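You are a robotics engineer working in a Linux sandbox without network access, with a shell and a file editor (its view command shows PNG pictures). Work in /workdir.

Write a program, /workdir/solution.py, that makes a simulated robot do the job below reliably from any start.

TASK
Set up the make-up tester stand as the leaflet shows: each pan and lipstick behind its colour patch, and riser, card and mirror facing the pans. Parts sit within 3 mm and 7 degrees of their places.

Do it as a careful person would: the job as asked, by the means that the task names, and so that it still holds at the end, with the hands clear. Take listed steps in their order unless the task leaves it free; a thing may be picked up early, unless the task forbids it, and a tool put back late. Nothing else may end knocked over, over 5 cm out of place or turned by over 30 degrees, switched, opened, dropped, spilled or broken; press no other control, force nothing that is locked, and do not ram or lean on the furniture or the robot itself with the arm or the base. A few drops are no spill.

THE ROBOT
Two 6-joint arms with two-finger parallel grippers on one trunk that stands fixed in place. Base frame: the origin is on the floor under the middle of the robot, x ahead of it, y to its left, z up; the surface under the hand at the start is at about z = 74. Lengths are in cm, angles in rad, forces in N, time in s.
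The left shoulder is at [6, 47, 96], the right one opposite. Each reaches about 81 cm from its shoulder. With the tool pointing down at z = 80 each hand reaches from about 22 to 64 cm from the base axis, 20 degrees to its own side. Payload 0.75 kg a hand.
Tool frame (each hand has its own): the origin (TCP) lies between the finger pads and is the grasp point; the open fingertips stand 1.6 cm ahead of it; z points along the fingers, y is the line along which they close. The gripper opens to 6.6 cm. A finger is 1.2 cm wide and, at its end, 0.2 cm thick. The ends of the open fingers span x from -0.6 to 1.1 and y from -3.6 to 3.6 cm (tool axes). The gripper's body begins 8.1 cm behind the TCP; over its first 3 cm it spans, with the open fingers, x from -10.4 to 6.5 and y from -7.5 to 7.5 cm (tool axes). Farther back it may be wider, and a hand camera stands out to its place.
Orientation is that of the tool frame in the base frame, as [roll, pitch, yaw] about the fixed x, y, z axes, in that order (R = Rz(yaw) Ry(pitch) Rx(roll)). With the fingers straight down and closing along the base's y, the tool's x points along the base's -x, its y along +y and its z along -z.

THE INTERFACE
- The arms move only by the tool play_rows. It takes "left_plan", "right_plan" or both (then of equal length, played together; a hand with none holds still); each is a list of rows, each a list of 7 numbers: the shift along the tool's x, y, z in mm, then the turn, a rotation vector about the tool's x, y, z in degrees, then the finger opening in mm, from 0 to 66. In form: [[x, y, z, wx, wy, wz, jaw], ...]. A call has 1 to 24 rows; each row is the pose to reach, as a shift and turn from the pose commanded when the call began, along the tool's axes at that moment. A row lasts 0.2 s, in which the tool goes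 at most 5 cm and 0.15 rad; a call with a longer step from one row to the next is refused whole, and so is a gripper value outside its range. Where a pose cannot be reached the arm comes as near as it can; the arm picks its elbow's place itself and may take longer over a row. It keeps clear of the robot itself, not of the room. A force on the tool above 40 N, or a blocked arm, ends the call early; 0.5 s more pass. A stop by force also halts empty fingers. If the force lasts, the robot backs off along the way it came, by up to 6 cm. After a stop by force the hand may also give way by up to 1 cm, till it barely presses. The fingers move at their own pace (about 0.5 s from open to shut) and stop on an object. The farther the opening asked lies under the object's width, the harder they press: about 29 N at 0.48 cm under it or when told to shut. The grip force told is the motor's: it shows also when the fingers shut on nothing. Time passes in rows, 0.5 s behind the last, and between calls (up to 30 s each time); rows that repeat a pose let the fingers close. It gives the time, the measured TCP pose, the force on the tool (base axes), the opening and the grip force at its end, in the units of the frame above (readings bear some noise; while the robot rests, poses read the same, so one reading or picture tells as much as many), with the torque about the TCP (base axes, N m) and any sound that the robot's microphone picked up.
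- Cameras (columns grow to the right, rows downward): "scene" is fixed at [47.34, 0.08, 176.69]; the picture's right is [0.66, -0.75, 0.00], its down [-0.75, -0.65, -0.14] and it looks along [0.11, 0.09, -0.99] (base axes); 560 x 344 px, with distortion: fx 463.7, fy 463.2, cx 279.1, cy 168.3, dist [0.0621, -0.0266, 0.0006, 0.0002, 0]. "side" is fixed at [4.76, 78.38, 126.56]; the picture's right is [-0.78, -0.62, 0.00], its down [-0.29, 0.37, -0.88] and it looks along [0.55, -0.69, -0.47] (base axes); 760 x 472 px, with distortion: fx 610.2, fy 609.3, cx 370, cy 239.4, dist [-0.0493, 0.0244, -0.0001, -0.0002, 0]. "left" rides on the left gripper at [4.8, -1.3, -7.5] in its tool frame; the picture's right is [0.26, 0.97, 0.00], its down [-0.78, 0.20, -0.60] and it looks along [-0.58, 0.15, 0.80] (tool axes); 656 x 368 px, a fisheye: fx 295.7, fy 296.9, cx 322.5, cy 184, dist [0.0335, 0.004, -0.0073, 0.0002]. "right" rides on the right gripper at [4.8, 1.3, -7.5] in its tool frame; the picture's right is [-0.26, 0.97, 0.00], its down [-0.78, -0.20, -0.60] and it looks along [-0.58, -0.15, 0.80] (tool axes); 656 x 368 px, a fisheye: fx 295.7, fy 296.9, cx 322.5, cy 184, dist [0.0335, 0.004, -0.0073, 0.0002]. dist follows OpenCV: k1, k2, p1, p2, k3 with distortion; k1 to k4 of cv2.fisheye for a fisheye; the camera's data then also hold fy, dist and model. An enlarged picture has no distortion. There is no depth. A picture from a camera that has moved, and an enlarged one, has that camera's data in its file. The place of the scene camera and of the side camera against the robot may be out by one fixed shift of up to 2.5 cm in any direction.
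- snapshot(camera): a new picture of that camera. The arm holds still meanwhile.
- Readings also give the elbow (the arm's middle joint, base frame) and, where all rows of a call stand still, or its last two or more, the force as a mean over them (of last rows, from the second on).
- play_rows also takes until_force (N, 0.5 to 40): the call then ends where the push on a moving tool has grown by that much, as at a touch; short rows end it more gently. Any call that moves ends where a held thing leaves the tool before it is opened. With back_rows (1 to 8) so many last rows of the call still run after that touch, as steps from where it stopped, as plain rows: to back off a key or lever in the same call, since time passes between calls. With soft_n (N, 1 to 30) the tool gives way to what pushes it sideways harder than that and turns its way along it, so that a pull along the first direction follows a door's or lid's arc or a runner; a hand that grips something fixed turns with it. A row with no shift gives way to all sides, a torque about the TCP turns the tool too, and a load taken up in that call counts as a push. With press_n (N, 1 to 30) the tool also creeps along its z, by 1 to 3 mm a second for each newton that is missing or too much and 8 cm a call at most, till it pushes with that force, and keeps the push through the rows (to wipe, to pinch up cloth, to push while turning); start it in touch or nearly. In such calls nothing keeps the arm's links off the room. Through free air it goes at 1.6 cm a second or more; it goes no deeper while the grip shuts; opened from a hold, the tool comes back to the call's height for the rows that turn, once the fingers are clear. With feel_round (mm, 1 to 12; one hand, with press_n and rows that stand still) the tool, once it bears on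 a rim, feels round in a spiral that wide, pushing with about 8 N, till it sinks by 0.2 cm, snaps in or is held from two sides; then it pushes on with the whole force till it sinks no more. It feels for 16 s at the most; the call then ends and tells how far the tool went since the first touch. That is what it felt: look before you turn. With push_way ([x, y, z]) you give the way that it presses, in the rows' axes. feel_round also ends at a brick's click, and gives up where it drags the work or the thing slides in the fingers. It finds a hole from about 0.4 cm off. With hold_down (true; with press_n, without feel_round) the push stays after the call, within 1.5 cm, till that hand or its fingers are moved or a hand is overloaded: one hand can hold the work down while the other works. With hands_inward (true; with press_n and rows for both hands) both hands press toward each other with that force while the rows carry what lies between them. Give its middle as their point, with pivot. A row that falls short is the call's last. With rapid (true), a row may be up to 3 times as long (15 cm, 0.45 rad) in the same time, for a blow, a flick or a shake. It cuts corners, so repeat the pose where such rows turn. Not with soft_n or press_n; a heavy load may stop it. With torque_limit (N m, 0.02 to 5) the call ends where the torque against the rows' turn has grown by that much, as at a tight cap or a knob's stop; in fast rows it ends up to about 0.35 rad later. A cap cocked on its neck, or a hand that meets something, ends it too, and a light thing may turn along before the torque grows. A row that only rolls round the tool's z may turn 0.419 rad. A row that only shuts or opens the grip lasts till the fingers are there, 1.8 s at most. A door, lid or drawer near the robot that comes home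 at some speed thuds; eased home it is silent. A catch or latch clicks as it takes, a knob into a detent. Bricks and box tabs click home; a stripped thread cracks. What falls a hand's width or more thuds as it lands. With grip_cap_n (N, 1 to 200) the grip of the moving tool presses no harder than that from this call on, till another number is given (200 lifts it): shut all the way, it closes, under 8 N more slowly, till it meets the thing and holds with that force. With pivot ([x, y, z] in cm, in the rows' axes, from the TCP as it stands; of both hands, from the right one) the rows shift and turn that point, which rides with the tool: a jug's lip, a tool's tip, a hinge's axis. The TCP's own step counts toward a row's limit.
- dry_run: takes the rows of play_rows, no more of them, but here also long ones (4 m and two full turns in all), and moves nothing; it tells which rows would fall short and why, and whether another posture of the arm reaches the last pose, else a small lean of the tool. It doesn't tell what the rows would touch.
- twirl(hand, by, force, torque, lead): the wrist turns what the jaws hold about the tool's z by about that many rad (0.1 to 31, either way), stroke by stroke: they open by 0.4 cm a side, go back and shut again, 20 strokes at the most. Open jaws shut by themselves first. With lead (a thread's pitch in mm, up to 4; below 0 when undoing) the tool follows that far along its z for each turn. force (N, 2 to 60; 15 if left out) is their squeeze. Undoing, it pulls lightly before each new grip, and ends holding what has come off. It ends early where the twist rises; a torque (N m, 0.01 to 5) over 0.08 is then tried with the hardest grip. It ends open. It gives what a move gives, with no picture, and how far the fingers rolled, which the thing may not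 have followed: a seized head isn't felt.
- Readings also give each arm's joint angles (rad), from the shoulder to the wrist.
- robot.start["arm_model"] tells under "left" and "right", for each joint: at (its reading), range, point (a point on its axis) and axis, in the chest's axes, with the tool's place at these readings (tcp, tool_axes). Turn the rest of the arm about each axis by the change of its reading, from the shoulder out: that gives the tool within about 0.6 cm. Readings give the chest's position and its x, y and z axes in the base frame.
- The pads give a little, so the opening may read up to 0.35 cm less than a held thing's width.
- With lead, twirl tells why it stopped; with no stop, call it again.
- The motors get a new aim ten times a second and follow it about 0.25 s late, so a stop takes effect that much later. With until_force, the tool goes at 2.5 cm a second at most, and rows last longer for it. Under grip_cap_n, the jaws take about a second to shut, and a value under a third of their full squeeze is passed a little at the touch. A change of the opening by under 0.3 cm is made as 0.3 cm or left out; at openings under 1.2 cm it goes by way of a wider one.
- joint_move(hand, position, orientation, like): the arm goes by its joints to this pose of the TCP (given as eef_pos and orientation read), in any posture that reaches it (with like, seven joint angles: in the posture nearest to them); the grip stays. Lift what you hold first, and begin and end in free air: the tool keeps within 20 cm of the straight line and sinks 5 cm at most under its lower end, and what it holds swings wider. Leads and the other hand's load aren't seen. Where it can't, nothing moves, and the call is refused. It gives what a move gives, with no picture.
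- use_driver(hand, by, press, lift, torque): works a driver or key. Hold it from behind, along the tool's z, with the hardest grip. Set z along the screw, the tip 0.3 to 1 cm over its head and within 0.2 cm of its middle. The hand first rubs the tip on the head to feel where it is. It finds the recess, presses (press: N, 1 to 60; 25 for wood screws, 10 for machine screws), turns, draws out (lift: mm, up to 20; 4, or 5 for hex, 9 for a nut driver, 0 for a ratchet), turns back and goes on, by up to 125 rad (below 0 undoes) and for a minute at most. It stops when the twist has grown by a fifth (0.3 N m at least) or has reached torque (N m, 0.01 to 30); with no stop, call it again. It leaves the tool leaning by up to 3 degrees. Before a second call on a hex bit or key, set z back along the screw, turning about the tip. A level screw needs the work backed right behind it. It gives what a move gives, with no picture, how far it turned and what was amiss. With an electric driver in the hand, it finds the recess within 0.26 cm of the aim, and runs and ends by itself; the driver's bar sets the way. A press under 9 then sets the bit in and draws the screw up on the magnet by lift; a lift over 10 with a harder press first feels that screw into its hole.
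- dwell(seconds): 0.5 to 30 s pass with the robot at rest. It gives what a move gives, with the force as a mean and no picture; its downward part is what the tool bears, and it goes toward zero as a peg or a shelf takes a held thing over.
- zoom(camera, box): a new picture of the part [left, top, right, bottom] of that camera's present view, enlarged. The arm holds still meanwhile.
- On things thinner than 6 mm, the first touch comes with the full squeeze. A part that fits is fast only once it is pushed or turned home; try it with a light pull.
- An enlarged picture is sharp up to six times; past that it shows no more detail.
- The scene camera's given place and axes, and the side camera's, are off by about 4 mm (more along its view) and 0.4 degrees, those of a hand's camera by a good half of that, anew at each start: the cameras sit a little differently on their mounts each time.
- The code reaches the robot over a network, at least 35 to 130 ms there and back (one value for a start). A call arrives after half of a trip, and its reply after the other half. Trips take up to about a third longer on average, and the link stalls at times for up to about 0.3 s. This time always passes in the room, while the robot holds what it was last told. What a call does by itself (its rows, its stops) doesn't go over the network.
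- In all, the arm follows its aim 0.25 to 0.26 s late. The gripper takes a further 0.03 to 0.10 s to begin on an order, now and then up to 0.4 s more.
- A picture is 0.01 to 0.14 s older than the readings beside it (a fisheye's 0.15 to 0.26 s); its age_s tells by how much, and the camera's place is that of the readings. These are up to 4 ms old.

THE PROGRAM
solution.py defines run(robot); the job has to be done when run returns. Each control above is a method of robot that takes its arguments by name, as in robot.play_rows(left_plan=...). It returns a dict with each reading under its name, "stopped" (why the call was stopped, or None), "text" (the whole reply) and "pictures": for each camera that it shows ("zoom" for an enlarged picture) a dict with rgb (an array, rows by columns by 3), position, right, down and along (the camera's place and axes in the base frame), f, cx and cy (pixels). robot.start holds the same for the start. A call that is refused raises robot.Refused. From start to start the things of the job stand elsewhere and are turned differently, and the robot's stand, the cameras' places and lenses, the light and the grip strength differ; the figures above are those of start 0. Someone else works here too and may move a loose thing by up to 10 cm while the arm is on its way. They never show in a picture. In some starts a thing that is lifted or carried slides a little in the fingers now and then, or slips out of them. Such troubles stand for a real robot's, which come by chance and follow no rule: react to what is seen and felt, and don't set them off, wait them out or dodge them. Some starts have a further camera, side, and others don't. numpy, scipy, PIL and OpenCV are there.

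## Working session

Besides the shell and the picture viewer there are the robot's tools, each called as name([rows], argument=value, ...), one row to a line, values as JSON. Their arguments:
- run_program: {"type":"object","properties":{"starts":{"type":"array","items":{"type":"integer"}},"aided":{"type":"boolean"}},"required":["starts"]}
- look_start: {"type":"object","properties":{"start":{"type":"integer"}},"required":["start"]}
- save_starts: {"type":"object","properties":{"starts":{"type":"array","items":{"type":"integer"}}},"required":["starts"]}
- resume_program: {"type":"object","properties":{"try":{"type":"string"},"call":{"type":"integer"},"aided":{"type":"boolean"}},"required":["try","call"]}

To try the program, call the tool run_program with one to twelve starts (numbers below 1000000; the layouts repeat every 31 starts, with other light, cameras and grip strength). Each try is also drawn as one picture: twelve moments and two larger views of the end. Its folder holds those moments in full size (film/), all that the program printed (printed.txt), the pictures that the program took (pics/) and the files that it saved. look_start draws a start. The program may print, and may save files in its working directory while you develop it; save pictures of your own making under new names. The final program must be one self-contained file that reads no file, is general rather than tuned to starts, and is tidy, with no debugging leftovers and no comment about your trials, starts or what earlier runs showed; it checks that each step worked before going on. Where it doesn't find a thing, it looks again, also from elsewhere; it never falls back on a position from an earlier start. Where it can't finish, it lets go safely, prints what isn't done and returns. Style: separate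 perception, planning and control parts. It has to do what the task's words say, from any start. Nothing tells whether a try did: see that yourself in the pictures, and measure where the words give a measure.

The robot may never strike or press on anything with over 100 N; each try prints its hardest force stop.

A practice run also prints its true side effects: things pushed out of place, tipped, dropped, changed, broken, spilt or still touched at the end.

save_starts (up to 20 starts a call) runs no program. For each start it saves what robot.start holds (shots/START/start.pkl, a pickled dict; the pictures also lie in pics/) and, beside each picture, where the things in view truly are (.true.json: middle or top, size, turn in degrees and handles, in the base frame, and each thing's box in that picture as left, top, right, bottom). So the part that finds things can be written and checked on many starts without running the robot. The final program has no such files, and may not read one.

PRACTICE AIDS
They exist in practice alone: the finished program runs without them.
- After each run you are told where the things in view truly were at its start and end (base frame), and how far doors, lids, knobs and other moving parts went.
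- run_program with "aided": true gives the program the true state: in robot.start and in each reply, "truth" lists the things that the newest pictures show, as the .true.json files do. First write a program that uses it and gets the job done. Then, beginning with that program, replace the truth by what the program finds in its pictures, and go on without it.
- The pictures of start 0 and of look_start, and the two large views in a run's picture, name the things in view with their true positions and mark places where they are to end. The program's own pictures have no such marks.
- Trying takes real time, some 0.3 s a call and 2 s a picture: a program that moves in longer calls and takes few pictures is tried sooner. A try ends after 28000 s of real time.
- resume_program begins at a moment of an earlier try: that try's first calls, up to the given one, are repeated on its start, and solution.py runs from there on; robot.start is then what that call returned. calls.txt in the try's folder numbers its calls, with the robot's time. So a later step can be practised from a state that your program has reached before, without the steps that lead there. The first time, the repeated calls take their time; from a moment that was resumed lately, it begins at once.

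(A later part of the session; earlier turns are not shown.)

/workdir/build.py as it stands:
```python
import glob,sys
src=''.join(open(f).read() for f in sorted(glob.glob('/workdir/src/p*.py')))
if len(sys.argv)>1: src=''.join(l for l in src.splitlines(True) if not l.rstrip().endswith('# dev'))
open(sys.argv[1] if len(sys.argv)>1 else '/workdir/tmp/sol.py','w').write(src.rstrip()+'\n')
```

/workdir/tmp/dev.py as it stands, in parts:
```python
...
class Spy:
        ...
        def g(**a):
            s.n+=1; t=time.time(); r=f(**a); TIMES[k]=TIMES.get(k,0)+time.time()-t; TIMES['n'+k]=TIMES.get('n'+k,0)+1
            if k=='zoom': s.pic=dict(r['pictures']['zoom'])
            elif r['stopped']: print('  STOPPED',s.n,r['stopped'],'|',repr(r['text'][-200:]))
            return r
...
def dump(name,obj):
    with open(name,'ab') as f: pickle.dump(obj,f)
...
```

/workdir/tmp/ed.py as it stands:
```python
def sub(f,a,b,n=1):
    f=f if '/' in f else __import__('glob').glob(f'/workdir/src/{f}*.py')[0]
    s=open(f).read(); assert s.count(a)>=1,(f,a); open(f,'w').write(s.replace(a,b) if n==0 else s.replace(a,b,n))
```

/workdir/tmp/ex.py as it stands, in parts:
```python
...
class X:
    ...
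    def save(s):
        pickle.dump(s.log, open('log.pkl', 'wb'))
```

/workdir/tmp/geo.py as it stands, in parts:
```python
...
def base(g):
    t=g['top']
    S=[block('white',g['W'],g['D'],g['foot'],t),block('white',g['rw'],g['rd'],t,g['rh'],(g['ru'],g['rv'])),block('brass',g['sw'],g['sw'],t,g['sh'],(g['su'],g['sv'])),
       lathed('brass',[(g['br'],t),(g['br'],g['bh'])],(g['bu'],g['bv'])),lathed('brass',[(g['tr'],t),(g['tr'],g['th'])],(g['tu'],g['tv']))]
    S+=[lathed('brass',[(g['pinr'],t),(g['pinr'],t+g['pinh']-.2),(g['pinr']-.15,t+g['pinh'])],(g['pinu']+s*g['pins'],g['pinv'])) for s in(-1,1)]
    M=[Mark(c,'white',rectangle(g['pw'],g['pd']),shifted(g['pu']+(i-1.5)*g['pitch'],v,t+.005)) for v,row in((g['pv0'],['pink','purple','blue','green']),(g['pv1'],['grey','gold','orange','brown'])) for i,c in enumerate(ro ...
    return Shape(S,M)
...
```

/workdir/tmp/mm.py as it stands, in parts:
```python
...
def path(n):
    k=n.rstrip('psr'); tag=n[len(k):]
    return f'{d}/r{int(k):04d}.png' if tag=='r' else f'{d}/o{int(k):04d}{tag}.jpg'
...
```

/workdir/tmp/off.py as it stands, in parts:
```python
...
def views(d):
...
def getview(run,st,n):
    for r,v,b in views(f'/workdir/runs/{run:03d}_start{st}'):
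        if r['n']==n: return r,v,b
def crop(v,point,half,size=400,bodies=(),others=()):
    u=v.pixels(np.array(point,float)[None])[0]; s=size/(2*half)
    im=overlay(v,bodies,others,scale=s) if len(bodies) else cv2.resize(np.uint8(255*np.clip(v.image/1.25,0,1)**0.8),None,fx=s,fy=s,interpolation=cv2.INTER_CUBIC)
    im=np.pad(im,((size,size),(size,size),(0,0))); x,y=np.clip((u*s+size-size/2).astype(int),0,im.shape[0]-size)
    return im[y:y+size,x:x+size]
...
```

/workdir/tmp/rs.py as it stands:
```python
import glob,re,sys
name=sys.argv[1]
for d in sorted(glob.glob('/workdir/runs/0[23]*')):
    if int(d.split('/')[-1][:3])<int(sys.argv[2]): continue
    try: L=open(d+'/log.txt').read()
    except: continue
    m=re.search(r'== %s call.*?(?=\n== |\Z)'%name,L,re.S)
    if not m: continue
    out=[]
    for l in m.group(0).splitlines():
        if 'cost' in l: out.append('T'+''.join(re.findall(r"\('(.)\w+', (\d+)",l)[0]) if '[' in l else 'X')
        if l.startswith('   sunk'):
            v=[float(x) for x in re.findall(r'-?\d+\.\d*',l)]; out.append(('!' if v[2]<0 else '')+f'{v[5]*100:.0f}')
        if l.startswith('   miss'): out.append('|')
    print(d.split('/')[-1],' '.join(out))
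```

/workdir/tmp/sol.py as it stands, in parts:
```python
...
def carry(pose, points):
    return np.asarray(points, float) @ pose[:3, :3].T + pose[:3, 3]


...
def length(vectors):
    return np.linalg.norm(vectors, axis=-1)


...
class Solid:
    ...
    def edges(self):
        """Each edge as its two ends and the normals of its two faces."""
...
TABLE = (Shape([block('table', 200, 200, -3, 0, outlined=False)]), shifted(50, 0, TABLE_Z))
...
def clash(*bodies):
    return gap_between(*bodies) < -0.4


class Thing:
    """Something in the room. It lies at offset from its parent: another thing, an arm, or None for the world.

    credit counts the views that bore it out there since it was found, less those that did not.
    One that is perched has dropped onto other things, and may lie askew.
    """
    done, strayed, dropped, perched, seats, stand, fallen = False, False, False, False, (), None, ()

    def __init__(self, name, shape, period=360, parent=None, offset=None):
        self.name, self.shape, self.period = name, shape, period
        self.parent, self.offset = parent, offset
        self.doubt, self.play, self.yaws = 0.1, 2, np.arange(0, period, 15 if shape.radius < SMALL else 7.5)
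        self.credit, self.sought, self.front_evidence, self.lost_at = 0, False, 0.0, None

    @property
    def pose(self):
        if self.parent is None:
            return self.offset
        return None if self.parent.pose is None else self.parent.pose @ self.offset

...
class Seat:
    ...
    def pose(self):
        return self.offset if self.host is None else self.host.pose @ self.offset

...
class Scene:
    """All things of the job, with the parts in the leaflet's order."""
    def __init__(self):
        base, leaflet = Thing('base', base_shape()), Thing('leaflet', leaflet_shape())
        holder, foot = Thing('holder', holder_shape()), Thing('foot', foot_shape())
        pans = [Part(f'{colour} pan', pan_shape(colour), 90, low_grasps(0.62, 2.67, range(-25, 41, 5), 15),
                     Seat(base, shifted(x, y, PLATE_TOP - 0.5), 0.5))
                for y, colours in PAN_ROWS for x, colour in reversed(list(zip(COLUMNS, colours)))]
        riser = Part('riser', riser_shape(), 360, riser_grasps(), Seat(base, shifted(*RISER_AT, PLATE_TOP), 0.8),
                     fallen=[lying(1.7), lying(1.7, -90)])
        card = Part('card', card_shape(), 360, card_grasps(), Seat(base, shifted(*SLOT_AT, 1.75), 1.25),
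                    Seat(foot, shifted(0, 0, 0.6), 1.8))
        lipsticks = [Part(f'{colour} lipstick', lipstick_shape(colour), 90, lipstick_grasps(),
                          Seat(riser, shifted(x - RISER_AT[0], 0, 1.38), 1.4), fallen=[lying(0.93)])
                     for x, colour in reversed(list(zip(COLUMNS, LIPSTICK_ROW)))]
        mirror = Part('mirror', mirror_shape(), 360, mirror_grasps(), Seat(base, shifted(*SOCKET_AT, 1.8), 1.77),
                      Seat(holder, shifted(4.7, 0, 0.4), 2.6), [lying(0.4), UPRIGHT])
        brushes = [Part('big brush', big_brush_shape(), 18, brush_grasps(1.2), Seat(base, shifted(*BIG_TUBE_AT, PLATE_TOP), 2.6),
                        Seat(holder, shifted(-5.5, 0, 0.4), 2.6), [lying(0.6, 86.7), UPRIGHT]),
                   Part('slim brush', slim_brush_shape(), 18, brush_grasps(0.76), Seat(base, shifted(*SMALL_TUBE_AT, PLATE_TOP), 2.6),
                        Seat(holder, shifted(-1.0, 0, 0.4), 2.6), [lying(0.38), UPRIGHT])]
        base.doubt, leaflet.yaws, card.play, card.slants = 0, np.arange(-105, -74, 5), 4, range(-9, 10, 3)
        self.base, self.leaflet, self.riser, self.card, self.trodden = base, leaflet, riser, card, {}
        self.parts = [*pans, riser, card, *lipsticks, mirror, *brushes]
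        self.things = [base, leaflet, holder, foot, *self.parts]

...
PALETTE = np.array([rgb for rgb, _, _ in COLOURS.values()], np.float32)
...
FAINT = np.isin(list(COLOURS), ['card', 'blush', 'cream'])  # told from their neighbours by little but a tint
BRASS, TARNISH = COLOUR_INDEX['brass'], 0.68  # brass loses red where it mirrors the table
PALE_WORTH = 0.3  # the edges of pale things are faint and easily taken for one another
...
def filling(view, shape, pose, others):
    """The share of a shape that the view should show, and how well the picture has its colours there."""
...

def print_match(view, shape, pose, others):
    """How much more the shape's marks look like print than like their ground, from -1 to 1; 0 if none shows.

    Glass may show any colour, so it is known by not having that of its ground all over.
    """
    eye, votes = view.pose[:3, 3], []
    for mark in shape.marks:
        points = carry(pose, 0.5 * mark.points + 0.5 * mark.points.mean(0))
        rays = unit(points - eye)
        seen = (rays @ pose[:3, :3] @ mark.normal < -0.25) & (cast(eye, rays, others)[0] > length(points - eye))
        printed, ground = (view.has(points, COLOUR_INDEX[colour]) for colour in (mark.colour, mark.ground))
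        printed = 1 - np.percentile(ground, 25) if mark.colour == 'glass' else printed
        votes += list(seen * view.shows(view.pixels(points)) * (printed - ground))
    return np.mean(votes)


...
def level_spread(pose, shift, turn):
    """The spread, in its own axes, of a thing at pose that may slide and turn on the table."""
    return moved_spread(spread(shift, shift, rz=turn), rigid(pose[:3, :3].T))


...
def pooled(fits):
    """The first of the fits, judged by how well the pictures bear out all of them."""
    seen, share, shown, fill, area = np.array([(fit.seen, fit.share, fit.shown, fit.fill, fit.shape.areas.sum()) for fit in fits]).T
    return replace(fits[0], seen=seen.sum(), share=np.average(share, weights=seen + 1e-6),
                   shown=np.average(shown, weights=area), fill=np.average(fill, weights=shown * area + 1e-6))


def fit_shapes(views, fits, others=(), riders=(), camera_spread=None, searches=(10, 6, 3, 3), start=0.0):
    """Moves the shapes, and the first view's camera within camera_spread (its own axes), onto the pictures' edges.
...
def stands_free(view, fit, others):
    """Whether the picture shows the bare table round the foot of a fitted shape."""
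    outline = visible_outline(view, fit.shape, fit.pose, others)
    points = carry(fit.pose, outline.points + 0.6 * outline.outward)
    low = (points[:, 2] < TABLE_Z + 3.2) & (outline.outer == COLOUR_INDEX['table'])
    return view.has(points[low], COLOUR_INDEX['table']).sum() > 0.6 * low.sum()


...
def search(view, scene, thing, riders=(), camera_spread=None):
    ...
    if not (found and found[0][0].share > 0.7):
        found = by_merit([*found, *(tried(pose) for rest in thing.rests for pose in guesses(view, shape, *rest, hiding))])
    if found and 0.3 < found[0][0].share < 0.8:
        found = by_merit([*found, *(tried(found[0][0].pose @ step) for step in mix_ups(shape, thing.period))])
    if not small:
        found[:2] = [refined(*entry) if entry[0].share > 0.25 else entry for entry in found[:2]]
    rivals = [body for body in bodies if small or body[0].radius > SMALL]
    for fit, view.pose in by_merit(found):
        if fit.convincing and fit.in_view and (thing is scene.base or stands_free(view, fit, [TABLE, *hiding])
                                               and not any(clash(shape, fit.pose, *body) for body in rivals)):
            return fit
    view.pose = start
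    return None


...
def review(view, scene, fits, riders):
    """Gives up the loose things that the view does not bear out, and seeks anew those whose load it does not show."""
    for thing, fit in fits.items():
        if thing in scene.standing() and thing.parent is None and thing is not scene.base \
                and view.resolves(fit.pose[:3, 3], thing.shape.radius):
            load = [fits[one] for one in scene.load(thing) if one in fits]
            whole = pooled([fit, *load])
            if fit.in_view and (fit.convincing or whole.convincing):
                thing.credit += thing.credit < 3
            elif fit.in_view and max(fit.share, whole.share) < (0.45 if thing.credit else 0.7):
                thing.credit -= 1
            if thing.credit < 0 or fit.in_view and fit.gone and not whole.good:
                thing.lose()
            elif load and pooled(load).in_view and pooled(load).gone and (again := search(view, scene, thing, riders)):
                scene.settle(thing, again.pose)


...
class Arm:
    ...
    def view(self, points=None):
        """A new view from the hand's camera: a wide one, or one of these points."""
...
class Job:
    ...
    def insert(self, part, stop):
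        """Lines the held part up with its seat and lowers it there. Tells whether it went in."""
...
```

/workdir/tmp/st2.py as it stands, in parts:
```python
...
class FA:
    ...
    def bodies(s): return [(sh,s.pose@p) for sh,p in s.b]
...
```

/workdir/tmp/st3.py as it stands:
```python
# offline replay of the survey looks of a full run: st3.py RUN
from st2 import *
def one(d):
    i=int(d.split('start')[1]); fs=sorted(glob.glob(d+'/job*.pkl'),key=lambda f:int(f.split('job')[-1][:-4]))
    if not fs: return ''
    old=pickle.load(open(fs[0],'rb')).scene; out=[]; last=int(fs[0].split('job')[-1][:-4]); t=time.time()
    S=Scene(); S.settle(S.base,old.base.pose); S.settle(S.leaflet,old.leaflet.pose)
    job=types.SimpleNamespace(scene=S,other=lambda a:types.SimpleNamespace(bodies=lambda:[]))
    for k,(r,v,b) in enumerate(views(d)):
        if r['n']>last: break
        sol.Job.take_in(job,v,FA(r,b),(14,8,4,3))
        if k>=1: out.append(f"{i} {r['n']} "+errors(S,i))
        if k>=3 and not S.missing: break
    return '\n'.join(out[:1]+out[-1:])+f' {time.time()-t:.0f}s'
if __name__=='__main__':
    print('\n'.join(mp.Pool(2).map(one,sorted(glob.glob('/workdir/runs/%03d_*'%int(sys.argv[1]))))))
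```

```bash
cd /workdir && cat > tmp/e.py <<'EOF'
from ed import sub
sub('p30','''    """The gains that give the table its known colour or, if too little of it shows, make white things white."""
''','''    """The gains that give the table its known colour or, if too little of it shows, make white things white.

    A warm or cold cast moves red and blue in opposite ways, so the table is told by their product.
    """
''')
sub('p30','''(green > 1.22 * red) & (blue > 1.17 * red) & (green > 35) & (np.abs(green - blue) < 0.16 * green)''',
'''(green ** 2 > 1.25 * red * blue) & (green > 1.15 * red) & (green > 35) & (np.abs(green - blue) < 0.25 * green)''')
sub('p10','''        """The corners, and points about half a centimetre apart along all edges."""
        points = np.vstack([self.points, *(np.linspace(start, end, int(length(end - start) / 0.5) + 2)
                                           for solid in self.solids for start, end, _, _ in solid.edges())])
''','''        """The corners and middles of the solids, and points about half a centimetre apart along all edges."""
        points = np.vstack([self.points, *(solid.points.mean(0) for solid in self.solids),
                            *(np.linspace(start, end, int(length(end - start) / 0.5) + 2)
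                              for solid in self.solids for start, end, _, _ in solid.edges())])
''')
EOF
(cd tmp && python3 e.py) && python3 build.py && sed -i 's/table = (green > 1.22.*/table = (green ** 2 > 1.25 * red * blue) \& (green > 1.15 * red) \& (green > 35) \& (np.abs(green - blue) < 0.25 * green)/' tmp/wb.py && python3 tmp/wb.py | cut -c1-200
```

```text
035_start120 l n80 fb1 r/g [0.82 0.84 0.86 0.89 0.9 ] b/g [1.16 1.17 1.21] white [0.89 1.17] exp [ 89. 130. 163.] fb [[126.0, 0.89, 1.16, 116.68]]
035_start120 r n69 fb0 r/g [0.84 0.86 0.89 0.91 0.96] b/g [1.11 1.12 1.14] white [0.91 1.12] exp [109. 140. 163.] fb []
035_start121 l n68 fb2 r/g [0.97 0.99 1.03 1.05 1.06] b/g [1.02 1.02 1.04] white [1.02 1.04] exp [110. 142. 179.] fb [[233.0, 0.93, 1.04, 94.52], [254.0, 0.93, 1.04, 81.64]]
035_start121 r n52 fb0 r/g [0.94 0.97 1.   1.04 1.05] b/g [1.06 1.07 1.07] white [1.   1.08] exp [111. 153. 170.] fb []
035_start122 l n74 fb1 r/g [0.93 0.95 0.98 1.03 1.04] b/g [1.04 1.05 1.07] white [0.97 1.08] exp [103. 132. 168.] fb [[235.0, 0.89, 1.08, 83.08]]
035_start122 r n53 fb0 r/g [0.97 0.98 1.   1.03 1.05] b/g [1.03 1.04 1.05] white [1.   1.05] exp [136. 162. 191.] fb []
035_start123 l n70 fb0 r/g [0.92 0.94 0.96 0.99 1.  ] b/g [1.03 1.04 1.05] white [0.96 1.06] exp [ 88. 131. 158.] fb []
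035_start123 r n45 fb0 r/g [0.95 0.98 1.01 1.04 1.06] b/g [1.01 1.02 1.03] white [0.99 1.03] exp [109. 135. 165.] fb []
035_start124 l n72 fb0 r/g [0.88 0.9  0.92 0.94 0.95] b/g [1.04 1.05 1.06] white [0.94 1.06] exp [118. 152. 174.] fb []
035_start124 r n39 fb0 r/g [0.97 1.   1.01 1.03 1.06] b/g [1.   1.   1.01] white [1.03 1.01] exp [127. 156. 187.] fb []
035_start125 l n60 fb1 r/g [0.92 0.93 0.96 0.99 1.  ] b/g [1.06 1.07 1.09] white [0.96 1.08] exp [104. 140. 177.] fb [[229.0, 0.9, 1.07, 87.92]]
035_start125 r n59 fb0 r/g [0.95 0.98 1.   1.04 1.06] b/g [1.04 1.04 1.05] white [1.   1.05] exp [117. 147. 166.] fb []
035_start126 l n92 fb0 r/g [0.91 0.92 0.95 0.97 1.  ] b/g [1.09 1.09 1.12] white [0.96 1.11] exp [ 96. 148. 184.] fb []
035_start126 r n64 fb0 r/g [0.96 0.98 0.99 1.02 1.04] b/g [1.07 1.07 1.08] white [1.01 1.09] exp [137. 160. 186.] fb []
035_start127 l n55 fb0 r/g [0.94 0.96 0.99 1.03 1.05] b/g [1.04 1.05 1.07] white [0.99 1.07] exp [106. 132. 168.] fb []
035_start127 r n65 fb0 r/g [1.02 1.04 1.05 1.08 1.1 ] b/g [0.97 0.98 0.99] white [1.04 1.  ] exp [107. 137. 162.] fb []
035_start128 l n67 fb0 r/g [0.96 0.98 1.   1.02 1.05] b/g [1.01 1.01 1.03] white [1.01 1.03] exp [147. 195. 235.] fb []
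035_start128 r n48 fb0 r/g [0.96 0.98 1.02 1.04 1.07] b/g [1.01 1.01 1.02] white [1.   1.04] exp [126. 157. 193.] fb []
035_start129 l n75 fb0 r/g [0.93 0.95 0.97 1.   1.07] b/g [1.05 1.06 1.08] white [0.99 1.07] exp [ 98. 150. 179.] fb []
035_start129 r n48 fb0 r/g [0.93 0.96 1.01 1.03 1.08] b/g [1.06 1.07 1.09] white [0.98 1.07] exp [112. 140. 169.] fb []
035_start130 l n89 fb8 r/g [0.88 0.9  0.91 0.95 0.98] b/g [1.03 1.04 1.05] white [0.94 1.06] exp [114. 157. 184.] fb [[250.0, 0.89, 1.06, 99.68], [255.0, 0.85, 1.08, 97.16]]
035_start130 r n44 fb2 r/g [0.93 0.94 0.97 1.   1.01] b/g [1.02 1.02 1.03] white [0.97 1.03] exp [110. 136. 157.] fb [[410.0, 0.94, 1.05, 117.16], [425.0, 0.94, 1.04, 117.64]]
035_start131 l n66 fb0 r/g [0.92 0.94 0.96 1.   1.02] b/g [1.03 1.04 1.07] white [0.96 1.05] exp [ 87. 127. 146.] fb []
035_start131 r n49 fb0 r/g [1.01 1.03 1.06 1.1  1.12] b/g [1.01 1.01 1.02] white [1.03 1.02] exp [105. 132. 154.] fb []
```

```bash
cd /workdir && cat > tmp/rv.py <<'EOF'
import sys,glob; sys.path.insert(0,'/workdir/tmp')
from off import *
import multiprocessing as mp
S={t.name:t for t in Scene().things}
def one(d):
    out=[]
    for k,(r,v,b) in enumerate(views(d)):
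        if k>8 and k%3: continue
        F=r['fits']
        for name,f in F.items():
            kind=name.split()[-1]
            if kind not in ('pan','lipstick') or f[1]<40 or f[2]<0.56 or f[0][2,3]>75: continue
            oth=b+[(S[o].shape,g[0]) for o,g in F.items() if o!=name]
            fl={o:filling(v,S[o].shape,f[0],oth) for o in S if o.endswith(kind)}
            if fl[name][0]<0.5: continue
            rival=max((o for o in fl if o!=name),key=lambda o:fl[o][1])
            out.append((int(d.split('start')[1]),r['n'],name,fl[name][1],rival,fl[rival][1],f[2]))
    return out
if __name__=='__main__':
    R=sum(mp.Pool(2).map(one,sorted(glob.glob('/workdir/runs/035_*')+glob.glob('/workdir/runs/030_*')[:6])),[]); pickle.dump(R,open('/workdir/tmp/rv.pkl','wb'))
    for name in S:
        a=np.array([(r[3],r[3]-r[5]) for r in R if r[2]==name])
        if len(a): print(f'{name:16s}{len(a):4d} own',np.percentile(a[:,0],[0,5,50]).round(2),'lead',np.percentile(a[:,1],[0,2,5,25,50]).round(2))
    for r in sorted(R,key=lambda r:r[3]-r[5])[:25]: print(r[:3],round(r[3],2),r[4],round(r[5],2),round(r[6],2))
EOF
time python3 tmp/rv.py
```

```text
green pan         61 own [0.77 0.81 0.89] lead [0.67 0.68 0.7  0.77 0.84]
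blue pan          52 own [0.62 0.72 0.84] lead [0.59 0.61 0.67 0.77 0.81]
purple pan       100 own [0.31 0.47 0.91] lead [-0.48 -0.44 -0.1   0.66  0.76]
pink pan          66 own [0.64 0.78 0.98] lead [-0.16 -0.04  0.36  0.77  0.83]
brown pan        138 own [0.65 0.81 0.91] lead [-0.01  0.18  0.27  0.35  0.44]
orange pan       209 own [0.16 0.35 0.88] lead [-0.71 -0.4  -0.24  0.51  0.62]
gold pan         237 own [0.16 0.45 0.94] lead [-0.8  -0.56 -0.18  0.55  0.7 ]
grey pan         108 own [0.6  0.91 0.97] lead [0.32 0.41 0.65 0.78 0.81]
purple lipstick  114 own [0.45 0.6  0.83] lead [0.07 0.17 0.23 0.44 0.58]
orange lipstick  151 own [0.49 0.63 0.88] lead [0.21 0.3  0.4  0.5  0.59]
rose lipstick    159 own [0.52 0.73 0.94] lead [0.17 0.47 0.54 0.71 0.75]
red lipstick     217 own [0.25 0.53 0.8 ] lead [-0.24 -0.02  0.16  0.35  0.44]
(128, 149, 'gold pan') 0.19 grey pan 0.99 0.85
(124, 54, 'gold pan') 0.16 grey pan 0.95 0.68
(129, 66, 'gold pan') 0.21 grey pan 0.92 0.74
(124, 54, 'orange pan') 0.16 grey pan 0.88 0.81
(127, 59, 'gold pan') 0.25 grey pan 0.92 0.72
(98, 36, 'orange pan') 0.2 grey pan 0.77 0.96
(123, 97, 'gold pan') 0.22 pink pan 0.79 0.91
(126, 52, 'gold pan') 0.32 grey pan 0.88 0.83
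(125, 62, 'gold pan') 0.32 grey pan 0.86 0.64
(131, 114, 'orange pan') 0.24 grey pan 0.76 0.93
(98, 84, 'gold pan') 0.22 grey pan 0.75 0.96
(102, 97, 'gold pan') 0.3 grey pan 0.78 0.82
(126, 30, 'purple pan') 0.41 grey pan 0.88 0.83
(104, 142, 'orange pan') 0.27 grey pan 0.71 0.98
(104, 52, 'purple pan') 0.36 grey pan 0.8 0.98
(123, 65, 'purple pan') 0.47 grey pan 0.92 0.85
(120, 82, 'orange pan') 0.34 grey pan 0.74 1.0
(129, 118, 'orange pan') 0.28 pink pan 0.66 0.75
(125, 111, 'gold pan') 0.39 grey pan 0.73 0.83
(129, 50, 'orange pan') 0.36 grey pan 0.69 0.98
(130, 117, 'orange pan') 0.3 pink pan 0.61 0.7
(131, 67, 'orange pan') 0.21 grey pan 0.51 0.96
(124, 103, 'orange pan') 0.28 pink pan 0.57 0.93
(98, 84, 'orange pan') 0.25 purple pan 0.53 0.73
(131, 51, 'gold pan') 0.43 grey pan 0.68 0.82
real	1m28.840s
user	2m48.281s
sys	0m2.043s
```

```bash
cd /workdir && cat > tmp/t.py <<'EOF'
import sys,glob; sys.path.insert(0,'/workdir/tmp')
from off import *
S={t.name:t for t in Scene().things}
ims=[]
for r,v,b in views('/workdir/runs/035_start126'):
    if r['n']>131: break
    F=r['fits']
    if 'pink pan' in F and F['pink pan'][1]>30:
        f=F['pink pan']; oth=b+[(S[o].shape,g[0]) for o,g in F.items() if o not in ('pink pan','brown pan')]
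        fl={o[:-4]:round(filling(v,S[o].shape,f[0],oth)[1],2) for o in S if o.endswith('pan')}
        print(r['n'],r['arm'],f[1],round(f[2],2),round(f[3],2),{k:x for k,x in fl.items() if x>0.1})
        ims.append(crop(v,f[0][:3,3],45,160))
r,v,b=getview(35,126,13); ims.insert(0,crop(v,(41.6,31.8,75),45,160))
ims+= [ims[0]*0]*(-len(ims)%7)
Image.fromarray(np.vstack([np.hstack(ims[i:i+7]) for i in range(0,len(ims),7)])).save('tmp/m.png')
EOF
python3 tmp/t.py
```

```text
16 left 122 0.53 0.56 {'pink': np.float64(0.38), 'brown': np.float64(0.84), 'orange': np.float64(0.11), 'gold': np.float64(0.3), 'grey': np.float64(0.18)}
22 left 76 0.87 0.0 {'green': np.float64(0.13), 'pink': np.float64(0.55), 'brown': np.float64(0.62), 'orange': np.float64(0.12), 'gold': np.float64(0.28), 'grey': np.float64(0.53)}
30 right 83 0.99 0.7 {'pink': np.float64(0.61), 'brown': np.float64(0.98), 'orange': np.float64(0.38), 'gold': np.float64(0.62), 'grey': np.float64(0.27)}
35 right 51 0.98 0.75 {'pink': np.float64(0.72), 'brown': np.float64(0.97), 'orange': np.float64(0.35), 'gold': np.float64(0.63), 'grey': np.float64(0.33)}
40 right 45 0.76 0.0 {'pink': np.float64(0.57), 'brown': np.float64(0.99), 'orange': np.float64(0.48), 'gold': np.float64(0.67), 'grey': np.float64(0.29)}
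43 left 119 0.94 0.51 {'pink': np.float64(0.4), 'brown': np.float64(0.93), 'orange': np.float64(0.21), 'gold': np.float64(0.39), 'grey': np.float64(0.13)}
45 left 83 0.93 0.66 {'pink': np.float64(0.5), 'brown': np.float64(0.91), 'orange': np.float64(0.29), 'gold': np.float64(0.44), 'grey': np.float64(0.25)}
52 right 116 0.67 0.79 {'pink': np.float64(0.62), 'brown': np.float64(0.92), 'orange': np.float64(0.3), 'gold': np.float64(0.53), 'grey': np.float64(0.32)}
57 right 101 0.71 0.0 {'pink': np.float64(0.62), 'brown': np.float64(0.93), 'orange': np.float64(0.32), 'gold': np.float64(0.55), 'grey': np.float64(0.31)}
63 right 89 0.9 0.67 {'pink': np.float64(0.58), 'brown': np.float64(0.93), 'orange': np.float64(0.37), 'gold': np.float64(0.58), 'grey': np.float64(0.29)}
69 right 99 0.79 0.6 {'pink': np.float64(0.54), 'brown': np.float64(0.95), 'orange': np.float64(0.39), 'gold': np.float64(0.58), 'grey': np.float64(0.27)}
75 right 92 0.75 0.0 {'pink': np.float64(0.6), 'brown': np.float64(0.94), 'orange': np.float64(0.35), 'gold': np.float64(0.57), 'grey': np.float64(0.26)}
78 left 55 0.8 0.51 {'pink': np.float64(0.3), 'brown': np.float64(0.9), 'orange': np.float64(0.16), 'gold': np.float64(0.38), 'grey': np.float64(0.17)}
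87 right 156 0.69 0.73 {'pink': np.float64(0.59), 'brown': np.float64(0.91), 'orange': np.float64(0.35), 'gold': np.float64(0.55), 'grey': np.float64(0.35)}
92 right 156 0.85 0.0 {'pink': np.float64(0.57), 'brown': np.float64(0.92), 'orange': np.float64(0.37), 'gold': np.float64(0.56), 'grey': np.float64(0.32)}
98 right 152 0.86 0.76 {'pink': np.float64(0.59), 'brown': np.float64(0.93), 'orange': np.float64(0.37), 'gold': np.float64(0.56), 'grey': np.float64(0.33)}
104 right 156 0.87 0.0 {'pink': np.float64(0.6), 'brown': np.float64(0.92), 'orange': np.float64(0.35), 'gold': np.float64(0.56), 'grey': np.float64(0.33)}
109 right 156 0.7 0.69 {'pink': np.float64(0.53), 'brown': np.float64(0.92), 'orange': np.float64(0.38), 'gold': np.float64(0.54), 'grey': np.float64(0.34)}
112 left 99 0.84 0.62 {'pink': np.float64(0.31), 'brown': np.float64(0.9), 'orange': np.float64(0.48), 'gold': np.float64(0.53), 'grey': np.float64(0.15)}
114 left 107 0.87 0.63 {'pink': np.float64(0.37), 'brown': np.float64(0.89), 'orange': np.float64(0.55), 'gold': np.float64(0.62), 'grey': np.float64(0.18)}
129 left 89 0.55 0.31 {'pink': np.float64(0.31), 'brown': np.float64(0.84), 'orange': np.float64(0.41), 'gold': np.float64(0.42), 'grey': np.float64(0.16)}
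130 right 102 0.83 0.58 {'purple': np.float64(0.12), 'pink': np.float64(0.58), 'brown': np.float64(0.81), 'orange': np.float64(0.38), 'gold': np.float64(0.44), 'grey': np.float64(0.36)}
```

View /workdir/tmp/m.png

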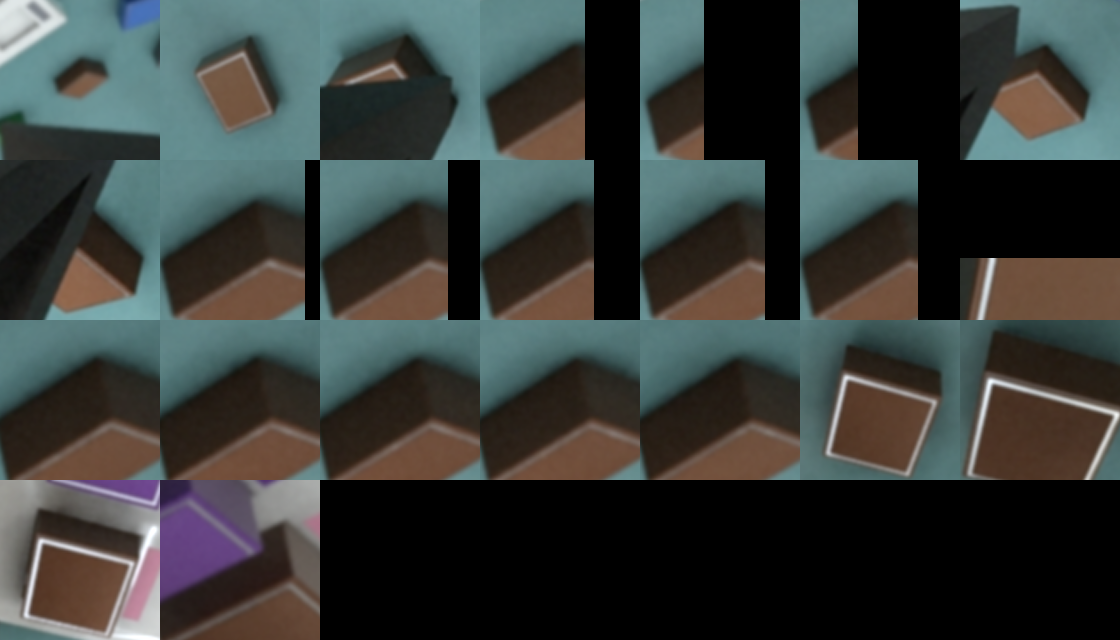

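```bash
cd /workdir && cat > tmp/rv2.py <<'EOF'
import sys,glob; sys.path.insert(0,'/workdir/tmp')
from off import *
import multiprocessing as mp
S={t.name:t for t in Scene().things}
def one(d):
    out=[]
    for k,(r,v,b) in enumerate(views(d)):
        F=r['fits']
        for name,f in F.items():
            kind=name.split()[-1]
            if kind not in ('pan','lipstick') or f[0][2,3]>75 or f[1]<40 or f[2]<0.45: continue
            dist=length(carry(r['tool'],FINGERTIP)-f[0][:3,3]-(0,0,2*(kind!='pan')))
            if dist>8 or r['load'] or ('126' in d and name=='pink pan'): continue
            oth=b+[(S[o].shape,g[0]) for o,g in F.items() if o!=name]; res={}
            for o in S:
                if o.endswith(kind):
                    x=Fit(S[o].shape,f[0],level_spread(f[0],.1,1)); fit_shapes([v],[x],[TABLE,*oth],searches=(3,)); res[o]=(x.share,x.fill,x.good)
            out.append((int(d.split('start')[1]),r['n'],name,dist,res))
    return out
if __name__=='__main__':
    R=sum(mp.Pool(2).map(one,sorted(glob.glob('/workdir/runs/035_*'))),[]); pickle.dump(R,open('/workdir/tmp/rv2.pkl','wb'))
    for name in S:
        rs=[r for r in R if r[2]==name]
        if rs: print(f'{name:16s}{len(rs):3d} ownfill',np.percentile([r[4][name][1] for r in rs],[0,10,50]).round(2),'minlead %.2f'%min(r[4][name][1]-max(x[1] for o,x in r[4].items() if o!=name) for r in rs),{o.split()[0]:sum(r[4][o][2] for r in rs) for o in rs[0][4] if any(r[4][o][2] for r in rs)})
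EOF
time python3 tmp/rv2.py
```

```text
green pan        24 ownfill [0.77 0.81 0.85] minlead 0.67 {'green': np.int64(24)}
blue pan         24 ownfill [0.64 0.69 0.79] minlead 0.58 {'blue': np.int64(24)}
purple pan       26 ownfill [0.81 0.87 0.91] minlead 0.70 {'blue': np.int64(1), 'purple': np.int64(26)}
pink pan         32 ownfill [0.88 0.92 0.97] minlead 0.62 {'purple': np.int64(1), 'pink': np.int64(32), 'brown': np.int64(28), 'orange': np.int64(2)}
brown pan        33 ownfill [0.   0.85 0.9 ] minlead 0.00 {'green': np.int64(5), 'purple': np.int64(6), 'pink': np.int64(29), 'brown': np.int64(32), 'orange': np.int64(29), 'gold': np.int64(32), 'grey': np.int64(5)}
orange pan       37 ownfill [0.71 0.82 0.88] minlead 0.38 {'brown': np.int64(26), 'orange': np.int64(37), 'gold': np.int64(31)}
gold pan         43 ownfill [0.8  0.87 0.91] minlead 0.39 {'brown': np.int64(34), 'orange': np.int64(33), 'gold': np.int64(43)}
grey pan         38 ownfill [0.91 0.94 0.98] minlead 0.64 {'green': np.int64(6), 'blue': np.int64(10), 'purple': np.int64(18), 'pink': np.int64(14), 'brown': np.int64(2), 'grey': np.int64(38)}
purple lipstick  33 ownfill [0.56 0.86 0.94] minlead 0.07 {'purple': np.int64(33), 'rose': np.int64(20)}
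orange lipstick  30 ownfill [0.4  0.75 0.89] minlead -0.08 {'orange': np.int64(30), 'rose': np.int64(1), 'red': np.int64(24)}
rose lipstick    43 ownfill [0.62 0.78 0.95] minlead 0.16 {'rose': np.int64(43), 'red': np.int64(4)}
red lipstick     43 ownfill [0.49 0.61 0.88] minlead 0.10 {'orange': np.int64(39), 'rose': np.int64(15), 'red': np.int64(43)}
real	0m46.611s
user	1m28.933s
sys	0m0.783s
```

```bash
cd /workdir && cat > tmp/e.py <<'EOF'
from ed import sub
sub('p30','''BRASS, TARNISH =''','''VIVIDNESS = np.ptp(PALETTE, axis=1) / PALETTE.max(1)
BRASS, TARNISH =''')
sub('p30','''def print_match(''','''def miscoloured(view, part, pose, others, glint=False):
    """Whether the picture has at pose the colour of a sister of the part. Where a glint may pale it, only more vivid ones count."""
    least = VIVIDNESS[part.shape.inner[0]] if glint else 0
    fills = [filling(view, one.shape, pose, others)[1] for one in part.sisters if VIVIDNESS[one.shape.inner[0]] > least]
    return bool(fills) and max(fills) > filling(view, part.shape, pose, others)[1] + 0.17


def print_match(''')
sub('p25','''    One that is perched has dropped onto other things, and may lie askew.
    """
    done, strayed, dropped, perched, seats, stand, fallen = False, False, False, False, (), None, ()
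''','''    One that is perched has dropped onto other things, and may lie askew. Its sisters differ from it only in colour.
    """
    done = strayed = dropped = perched = False
    stand, seats, fallen, sisters = None, (), (), ()
''')
sub('p25','''        base.doubt, leaflet.yaws''','''        for family in (pans, lipsticks):
            for part in family:
                part.sisters = [other for other in family if other is not part]
        base.doubt, leaflet.yaws''')
sub('p35','''        if fit.convincing and fit.in_view and (thing is scene.base or stands_free(view, fit, [TABLE, *hiding])
                                               and not any(clash(shape, fit.pose, *body) for body in rivals)):
            return fit
''','''        if fit.convincing and fit.in_view and not miscoloured(view, thing, fit.pose, hiding) and (
                thing is scene.base
                or stands_free(view, fit, [TABLE, *hiding]) and not any(clash(shape, fit.pose, *body) for body in rivals)):
            return fit
''')
sub('p38','''            whole = pooled([fit, *load])
''','''            whole, far = pooled([fit, *load]), length(fit.pose[:3, 3] - view.pose[:3, 3]) > 20
            hiding = [*scene.bodies([thing]), *((rider, view.pose @ pose) for rider, pose in riders)]
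''')
sub('p38','''            if thing.credit < 0 or fit.in_view and fit.gone and not whole.good:
''','''            if thing.credit < 0 or fit.in_view and (fit.gone and not whole.good or miscoloured(view, thing, fit.pose, hiding, far)):
''')
EOF
(cd tmp && python3 e.py) && python3 build.py && cat tmp/st2.py | head -40 && time python3 tmp/st3.py 35 | cut -c1-250
```

```text
# sequential offline replay of the survey's looks with a fake arm
from off import *
import multiprocessing as mp, types
class Cal:
    def __init__(s,a): s.a=a
    def spread(s): return spread(.15,.15,.15,.3,.3,.3)
    def learn(s,a,b,tool): s.a.pose=tool
class FA:
    def __init__(s,r,b):
        s.pose=r['tool']; s.mount=inverse(r['tool'])@r['cam']; s.calibration=Cal(s); s.b=[(sh,inverse(s.pose)@p) for sh,p in b]
    def bodies(s): return [(sh,s.pose@p) for sh,p in s.b]
def errors(S,i):
    T=truth(i); off=tpose(T['white tester base'])@inverse(S.base.pose); out=[]
    for t in S.things:
        if t.pose is None:
            if t.parent is None: out.append(f'{short(t.name)}:--')
            continue
        p=off@t.pose
        if tname(t.name) in T:
            q=tpose(T[tname(t.name)]); e=length((p-q)[:2,3]); y=wrapped(yaw_of(p)-yaw_of(q),t.period)
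            if e>0.5 or (abs(y)>8 and t.period>20): out.append(f'{short(t.name)}:{e:.1f}cm/{y:.0f}')
        elif t.name in('card','mirror'): out.append(f'[{t.name} {p[0,3]:.1f},{p[1,3]:.1f},{yaw_of(p):.0f} e{t.front_evidence:.1f}]')
        if t.name=='riser': out.append(f'riser e{t.front_evidence:.1f}')
    return ' '.join(out)
def one(d):
    i=int(d.split('start')[1]); old=pickle.load(open(d+'/survey.pkl','rb')).scene; out=[]
    S=Scene(); S.settle(S.base,old.base.pose); S.settle(S.leaflet,old.leaflet.pose)
    job=types.SimpleNamespace(scene=S,other=lambda a:types.SimpleNamespace(bodies=lambda:[]))
    for k,(r,v,b) in enumerate(views(d)):
        sol.Job.take_in(job,v,FA(r,b),(14,8,4,3))
        if k>=3: out.append(f"{i} {r['n']} "+errors(S,i))
        if k>=4 and not S.missing: break
    return '\n'.join(out)
if __name__=='__main__':
    print('\n'.join(mp.Pool(2).map(one,sorted(glob.glob('/workdir/runs/%03d_*'%int(sys.argv[1]))))))
120 12 holder:-- foot:-- riser:0.0cm/180 riser e0.0 purpleL:-- redL:--
120 18 riser:0.1cm/180 riser e0.0 [card 64.4,-10.8,-104 e0.0] [mirror 50.3,-12.6,-101 e0.0] 21s
121 13 holder:-- foot:-- greenP:0.0cm/15 riser e0.0
121 21 greyP:-- riser e0.0 [card 69.3,-16.0,-73 e0.0] [mirror 58.2,-20.4,-77 e0.0] 23s
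122 13 greenP:0.3cm/12 riser:0.1cm/-179 riser e0.0 [card 71.0,-10.8,-121 e0.0] purpleL:-- roseL:-- [mirror 57.4,-13.9,-75 e0.0]
122 19 riser:0.1cm/-180 riser e0.0 [card 71.0,-10.8,-121 e0.0] [mirror 57.5,-14.0,-75 e0.0] 15s
123 12 greenP:-- pinkP:-- greyP:25.8cm/-32 riser:0.1cm/-180 riser e0.0 [card 68.4,-16.3,-91 e0.0] purpleL:-- roseL:0.4cm/-11 redL:-- [mirror 55.7,-16.8,-96 e0.0]
123 23 riser:0.4cm/178 riser e0.0 [card 68.5,-16.3,-85 e0.0] [mirror 55.9,-16.9,-94 e0.0] 19s
124 13 holder:-- foot:-- riser e0.0 orangeL:--
124 19 riser e0.0 [card 65.9,-15.6,-96 e0.0] [mirror 57.9,-19.8,-71 e0.0] 20s
125 13 holder:-- riser:0.0cm/179 riser e0.0 [card 69.9,-14.3,-125 e0.0] roseL:--
125 19 riser:0.1cm/179 riser e0.0 [card 70.0,-14.3,-124 e0.0] roseL:-- [mirror 56.9,-18.8,-82 e0.0] 18s
126 13 holder:-- purpleP:-- pinkP:-- riser:0.1cm/180 riser e0.0 [card 68.5,-15.7,-82 e0.0] purpleL:-- roseL:-- redL:0.1cm/-10
126 19 riser:0.1cm/180 riser e0.0 [card 68.2,-15.7,-82 e0.0] [mirror 49.3,-19.2,-93 e0.0] 20s
127 13 holder:-- foot:-- greyP:-- riser:--
127 25 riser e0.0 [card 64.4,-16.2,-123 e0.0] [mirror 55.6,-18.4,-83 e0.0] 38s
128 13 holder:-- pinkP:59.7cm/-11 riser e0.0 [card 69.8,-15.4,-109 e0.0] purpleL:-- roseL:--
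128 24 riser e0.0 [card 69.6,-15.3,-108 e0.0] [mirror 56.7,-18.2,-84 e0.0] 25s
129 12 greenP:-- pinkP:57.5cm/-24 greyP:-- riser e0.0 [card 64.5,-9.2,-79 e0.0] orangeL:-- roseL:-- [mirror 53.4,-11.8,-83 e0.0]
129 33 riser e0.0 [card 64.3,-9.3,-80 e0.0] [mirror 53.5,-11.8,-83 e0.0] 24s
130 13 holder:-- foot:-- greyP:-- riser e0.0 redL:--
130 21 riser e0.0 [card 65.8,-18.6,-101 e0.0] [mirror 58.1,-19.1,-93 e0.0] 22s
131 13 foot:-- riser:0.2cm/180 riser e0.0 purpleL:-- orangeL:-- roseL:-- [mirror 52.8,-18.1,-84 e0.0]
131 24 riser:0.2cm/180 riser e0.0 [card 61.2,-17.4,-98 e0.0] [mirror 52.7,-18.2,-84 e0.0] 17s
real	2m21.516s
user	4m21.553s
sys	0m0.518s
```

```bash
cd /workdir && python3 tmp/rs.py riser 28 | cut -c1-200; cat tmp/rs2.py tmp/rs3.py
```

```text
028_start68 Tl20 | 38 !5
028_start74 Tl10 Tl10 | | | 69 75 71 71 72 72 60 | 64 64 66 62 65 63 64 | | | 26 !20
028_start79 Tl20 | 77 77 83 72 74 72 75 | | | 71 54 68 63 65 72 65 | 72 63 67 67 74 72 21 !5
028_start80 Tl10 | 41 !-13
028_start81 Tl15 | | 51 30 !-1
028_start82 Tl10 Tl10 Tl15 Tl20 Tl5 Tl25 Tl0 Tl30 Tl0 Tl35
028_start83 Tl15 | | 11 !9
028_start85 Tl20 | | 51 !46 | 61 64 62 61 64 64 34 !-10
028_start86 Tl10 | 35 !-1
028_start88 Tl10 | 41 !-1
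028_start89 Tl10 | 28 !-1
028_start90 Tl20 | 72 60 65 65 64 64 74 | 65 68 41 !-8
029_start82 Tl10 | 78 75 50 !48 | 46 !-0
030_start101 Tl25 | | | 21 !-5
030_start102 Tl20 Tl20 | | 55 59 55 61 65 70 73 | 62 52 53 57 70 79 33 !7
030_start103 Tl15 Tl15 | | 64 18 !-7
030_start104 Tl10 | | 17 !7
030_start106 Tl10 | 39 !9
030_start109 Tl10 !4 Tl25 | 75 51 !54 | | | 19 !-7
030_start118 Tl10 | 32 !6
030_start91 Tl20 | 80 23 !24
030_start92 Tl15 | 62 48 !-4
030_start95 Tl10 | | 27 !-5
030_start96 Tl10 | 73 75 61 59 59 64 63 | | | 51 50 !53 | 17 !-1
030_start98 Tl10 | 63 66 66 63 63 60 52 | 55 52 54 52 53 58 59 | | 57 55 59 60 64 57 42 !37 | 64 67 66 65 64 62 42 !-4
031_start103 Tl15
031_start82 Tl10 Tl10 | 51 37 !-6
032_start103 Tl15 Tl15 | | 55 40 !59 | 11 !-2
032_start82 Tl10 Tl10 | 76 70 69 72 72 76 54 | 61 52 51 !-4
033_start82 Tl90 !-6 Tl10 | 74 72 67 73 74 75 44 !2
034_start110 Tl20 | | 46 !12
035_start120 Tl10 | 66 65 65 63 65 67 65 | 71 66 57 60 63 69 56 | 46 !-4
035_start121 Tl20 | 71 53 59 66 67 70 45 !50 | | 70 73 64 68 67 71 66 | 20 !2
035_start122 Tl15 | 50 !-8
035_start123 Tl15 | | 62 60 57 58 62 65 17 !-1
035_start124 Tl10 | 79 80 56 59 63 62 10 !-11
035_start125 Tl20 | | | 19 !2
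035_start126 Tl10 | 52 48 !47 | | 62 32 !-4
035_start127 Tl10 | | | 67 67 52 55 54 52 47 !-7
035_start128 Tl15 | 56 59 68 67 64 59 57 | 35 !-4
035_start129 Tl10 Tl5 | 62 49 !6
035_start130 Tl20 | 65 54 55 58 70 67 81 | | | 65 52 56 55 59 63 64 | 50 !44 | | 59 55 58 57 59 60 59 Tl21 !-6 Tl15 Tl90 X X X X X X
035_start131 Tl10 | 56 53 64 15 !-6
import glob,re,sys,numpy as np
from PIL import Image,ImageDraw
name=sys.argv[1]; R=[]; F=[]
for d in sorted(glob.glob('/workdir/runs/0[23]*')):
    if int(d.split('/')[-1][:3])<int(sys.argv[2]): continue
    try: L=open(d+'/log.txt').read()
    except: continue
    m=re.search(r'== %s call.*?(?=\n== |\Z)'%name,L,re.S)
    if not m: continue
    for l in m.group(0).splitlines():
        if l.startswith('   sunk'):
            v=[float(x) for x in re.findall(r'-?\d+\.\d*',l)]
            (R if v[2]>0 else F).append(v)
R=np.array(R); F=np.array(F)
im=Image.new('RGB',(1200,600),'white'); dr=ImageDraw.Draw(im)
for k in np.arange(-0.4,0.41,0.1):
    c=(0,0,0) if abs(k)<.01 else (220,220,220)
    for o in (0,600): dr.line([(o+300+600*k,0),(o+300+600*k,600)],c); dr.line([(o,300-600*k),(o+600,300-600*k)],c)
for v in R:
    c=(0,160,0) if v[5]<0.45 else (255,160,0) if v[5]<0.6 else (255,0,0); x,y=300+600*v[3],300-600*v[4]; dr.ellipse([x-4,y-4,x+4,y+4],c)
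for v in F:
    c=(0,160,0) if v[5]<0.3 else (255,0,0); x,y=900+600*v[3],300-600*v[4]; dr.ellipse([x-4,y-4,x+4,y+4],c)
im.save('/workdir/tmp/m.png'); ok=F[F[:,5]<0.3]; print(ok[:,3:].mean(0),ok[:,3:].std(0),len(ok))
import glob,re,sys,numpy as np
name=sys.argv[1]; R=[]
for d in sorted(glob.glob('/workdir/runs/0[23]*')):
    if int(d.split('/')[-1][:3])<25: continue
    try: L=open(d+'/log.txt').read()
    except: continue
    m=re.search(r'== %s call.*?(?=\n== |\Z)'%name,L,re.S)
    if not m: continue
    tot=np.zeros(3); first=None
    for l in m.group(0).splitlines():
        if 'cost' in l: tot=np.zeros(3); first=None
        if l.startswith('  part'):
            v=np.array([float(x) for x in re.findall(r'-?\d+\.\d*',l.split('[')[2])]); tot+=v; first=v if first is None else first
        if l.startswith('   sunk'):
            v=[float(x) for x in re.findall(r'-?\d+\.\d*',l)]
            if v[2]<-0.13 and v[5]<0.3: R.append((int(d.split('start')[1]),first[0],tot[0],v[3],tot[2],v[5])); last=1
        if l.startswith('   left') and R and len(R[-1])==6 and R[-1][0]==int(d.split('start')[1]): R[-1]+=(float(re.findall(r'-?\d+\.\d*',l)[0]),)
R=np.array([r for r in R if len(r)==7]); print(R.mean(0).round(2),R.std(0).round(2)); print(np.corrcoef(R[:,1:].T).round(2)); print((R[:,3]-R[:,2]).mean(),(R[:,3]-R[:,2]).std())
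```

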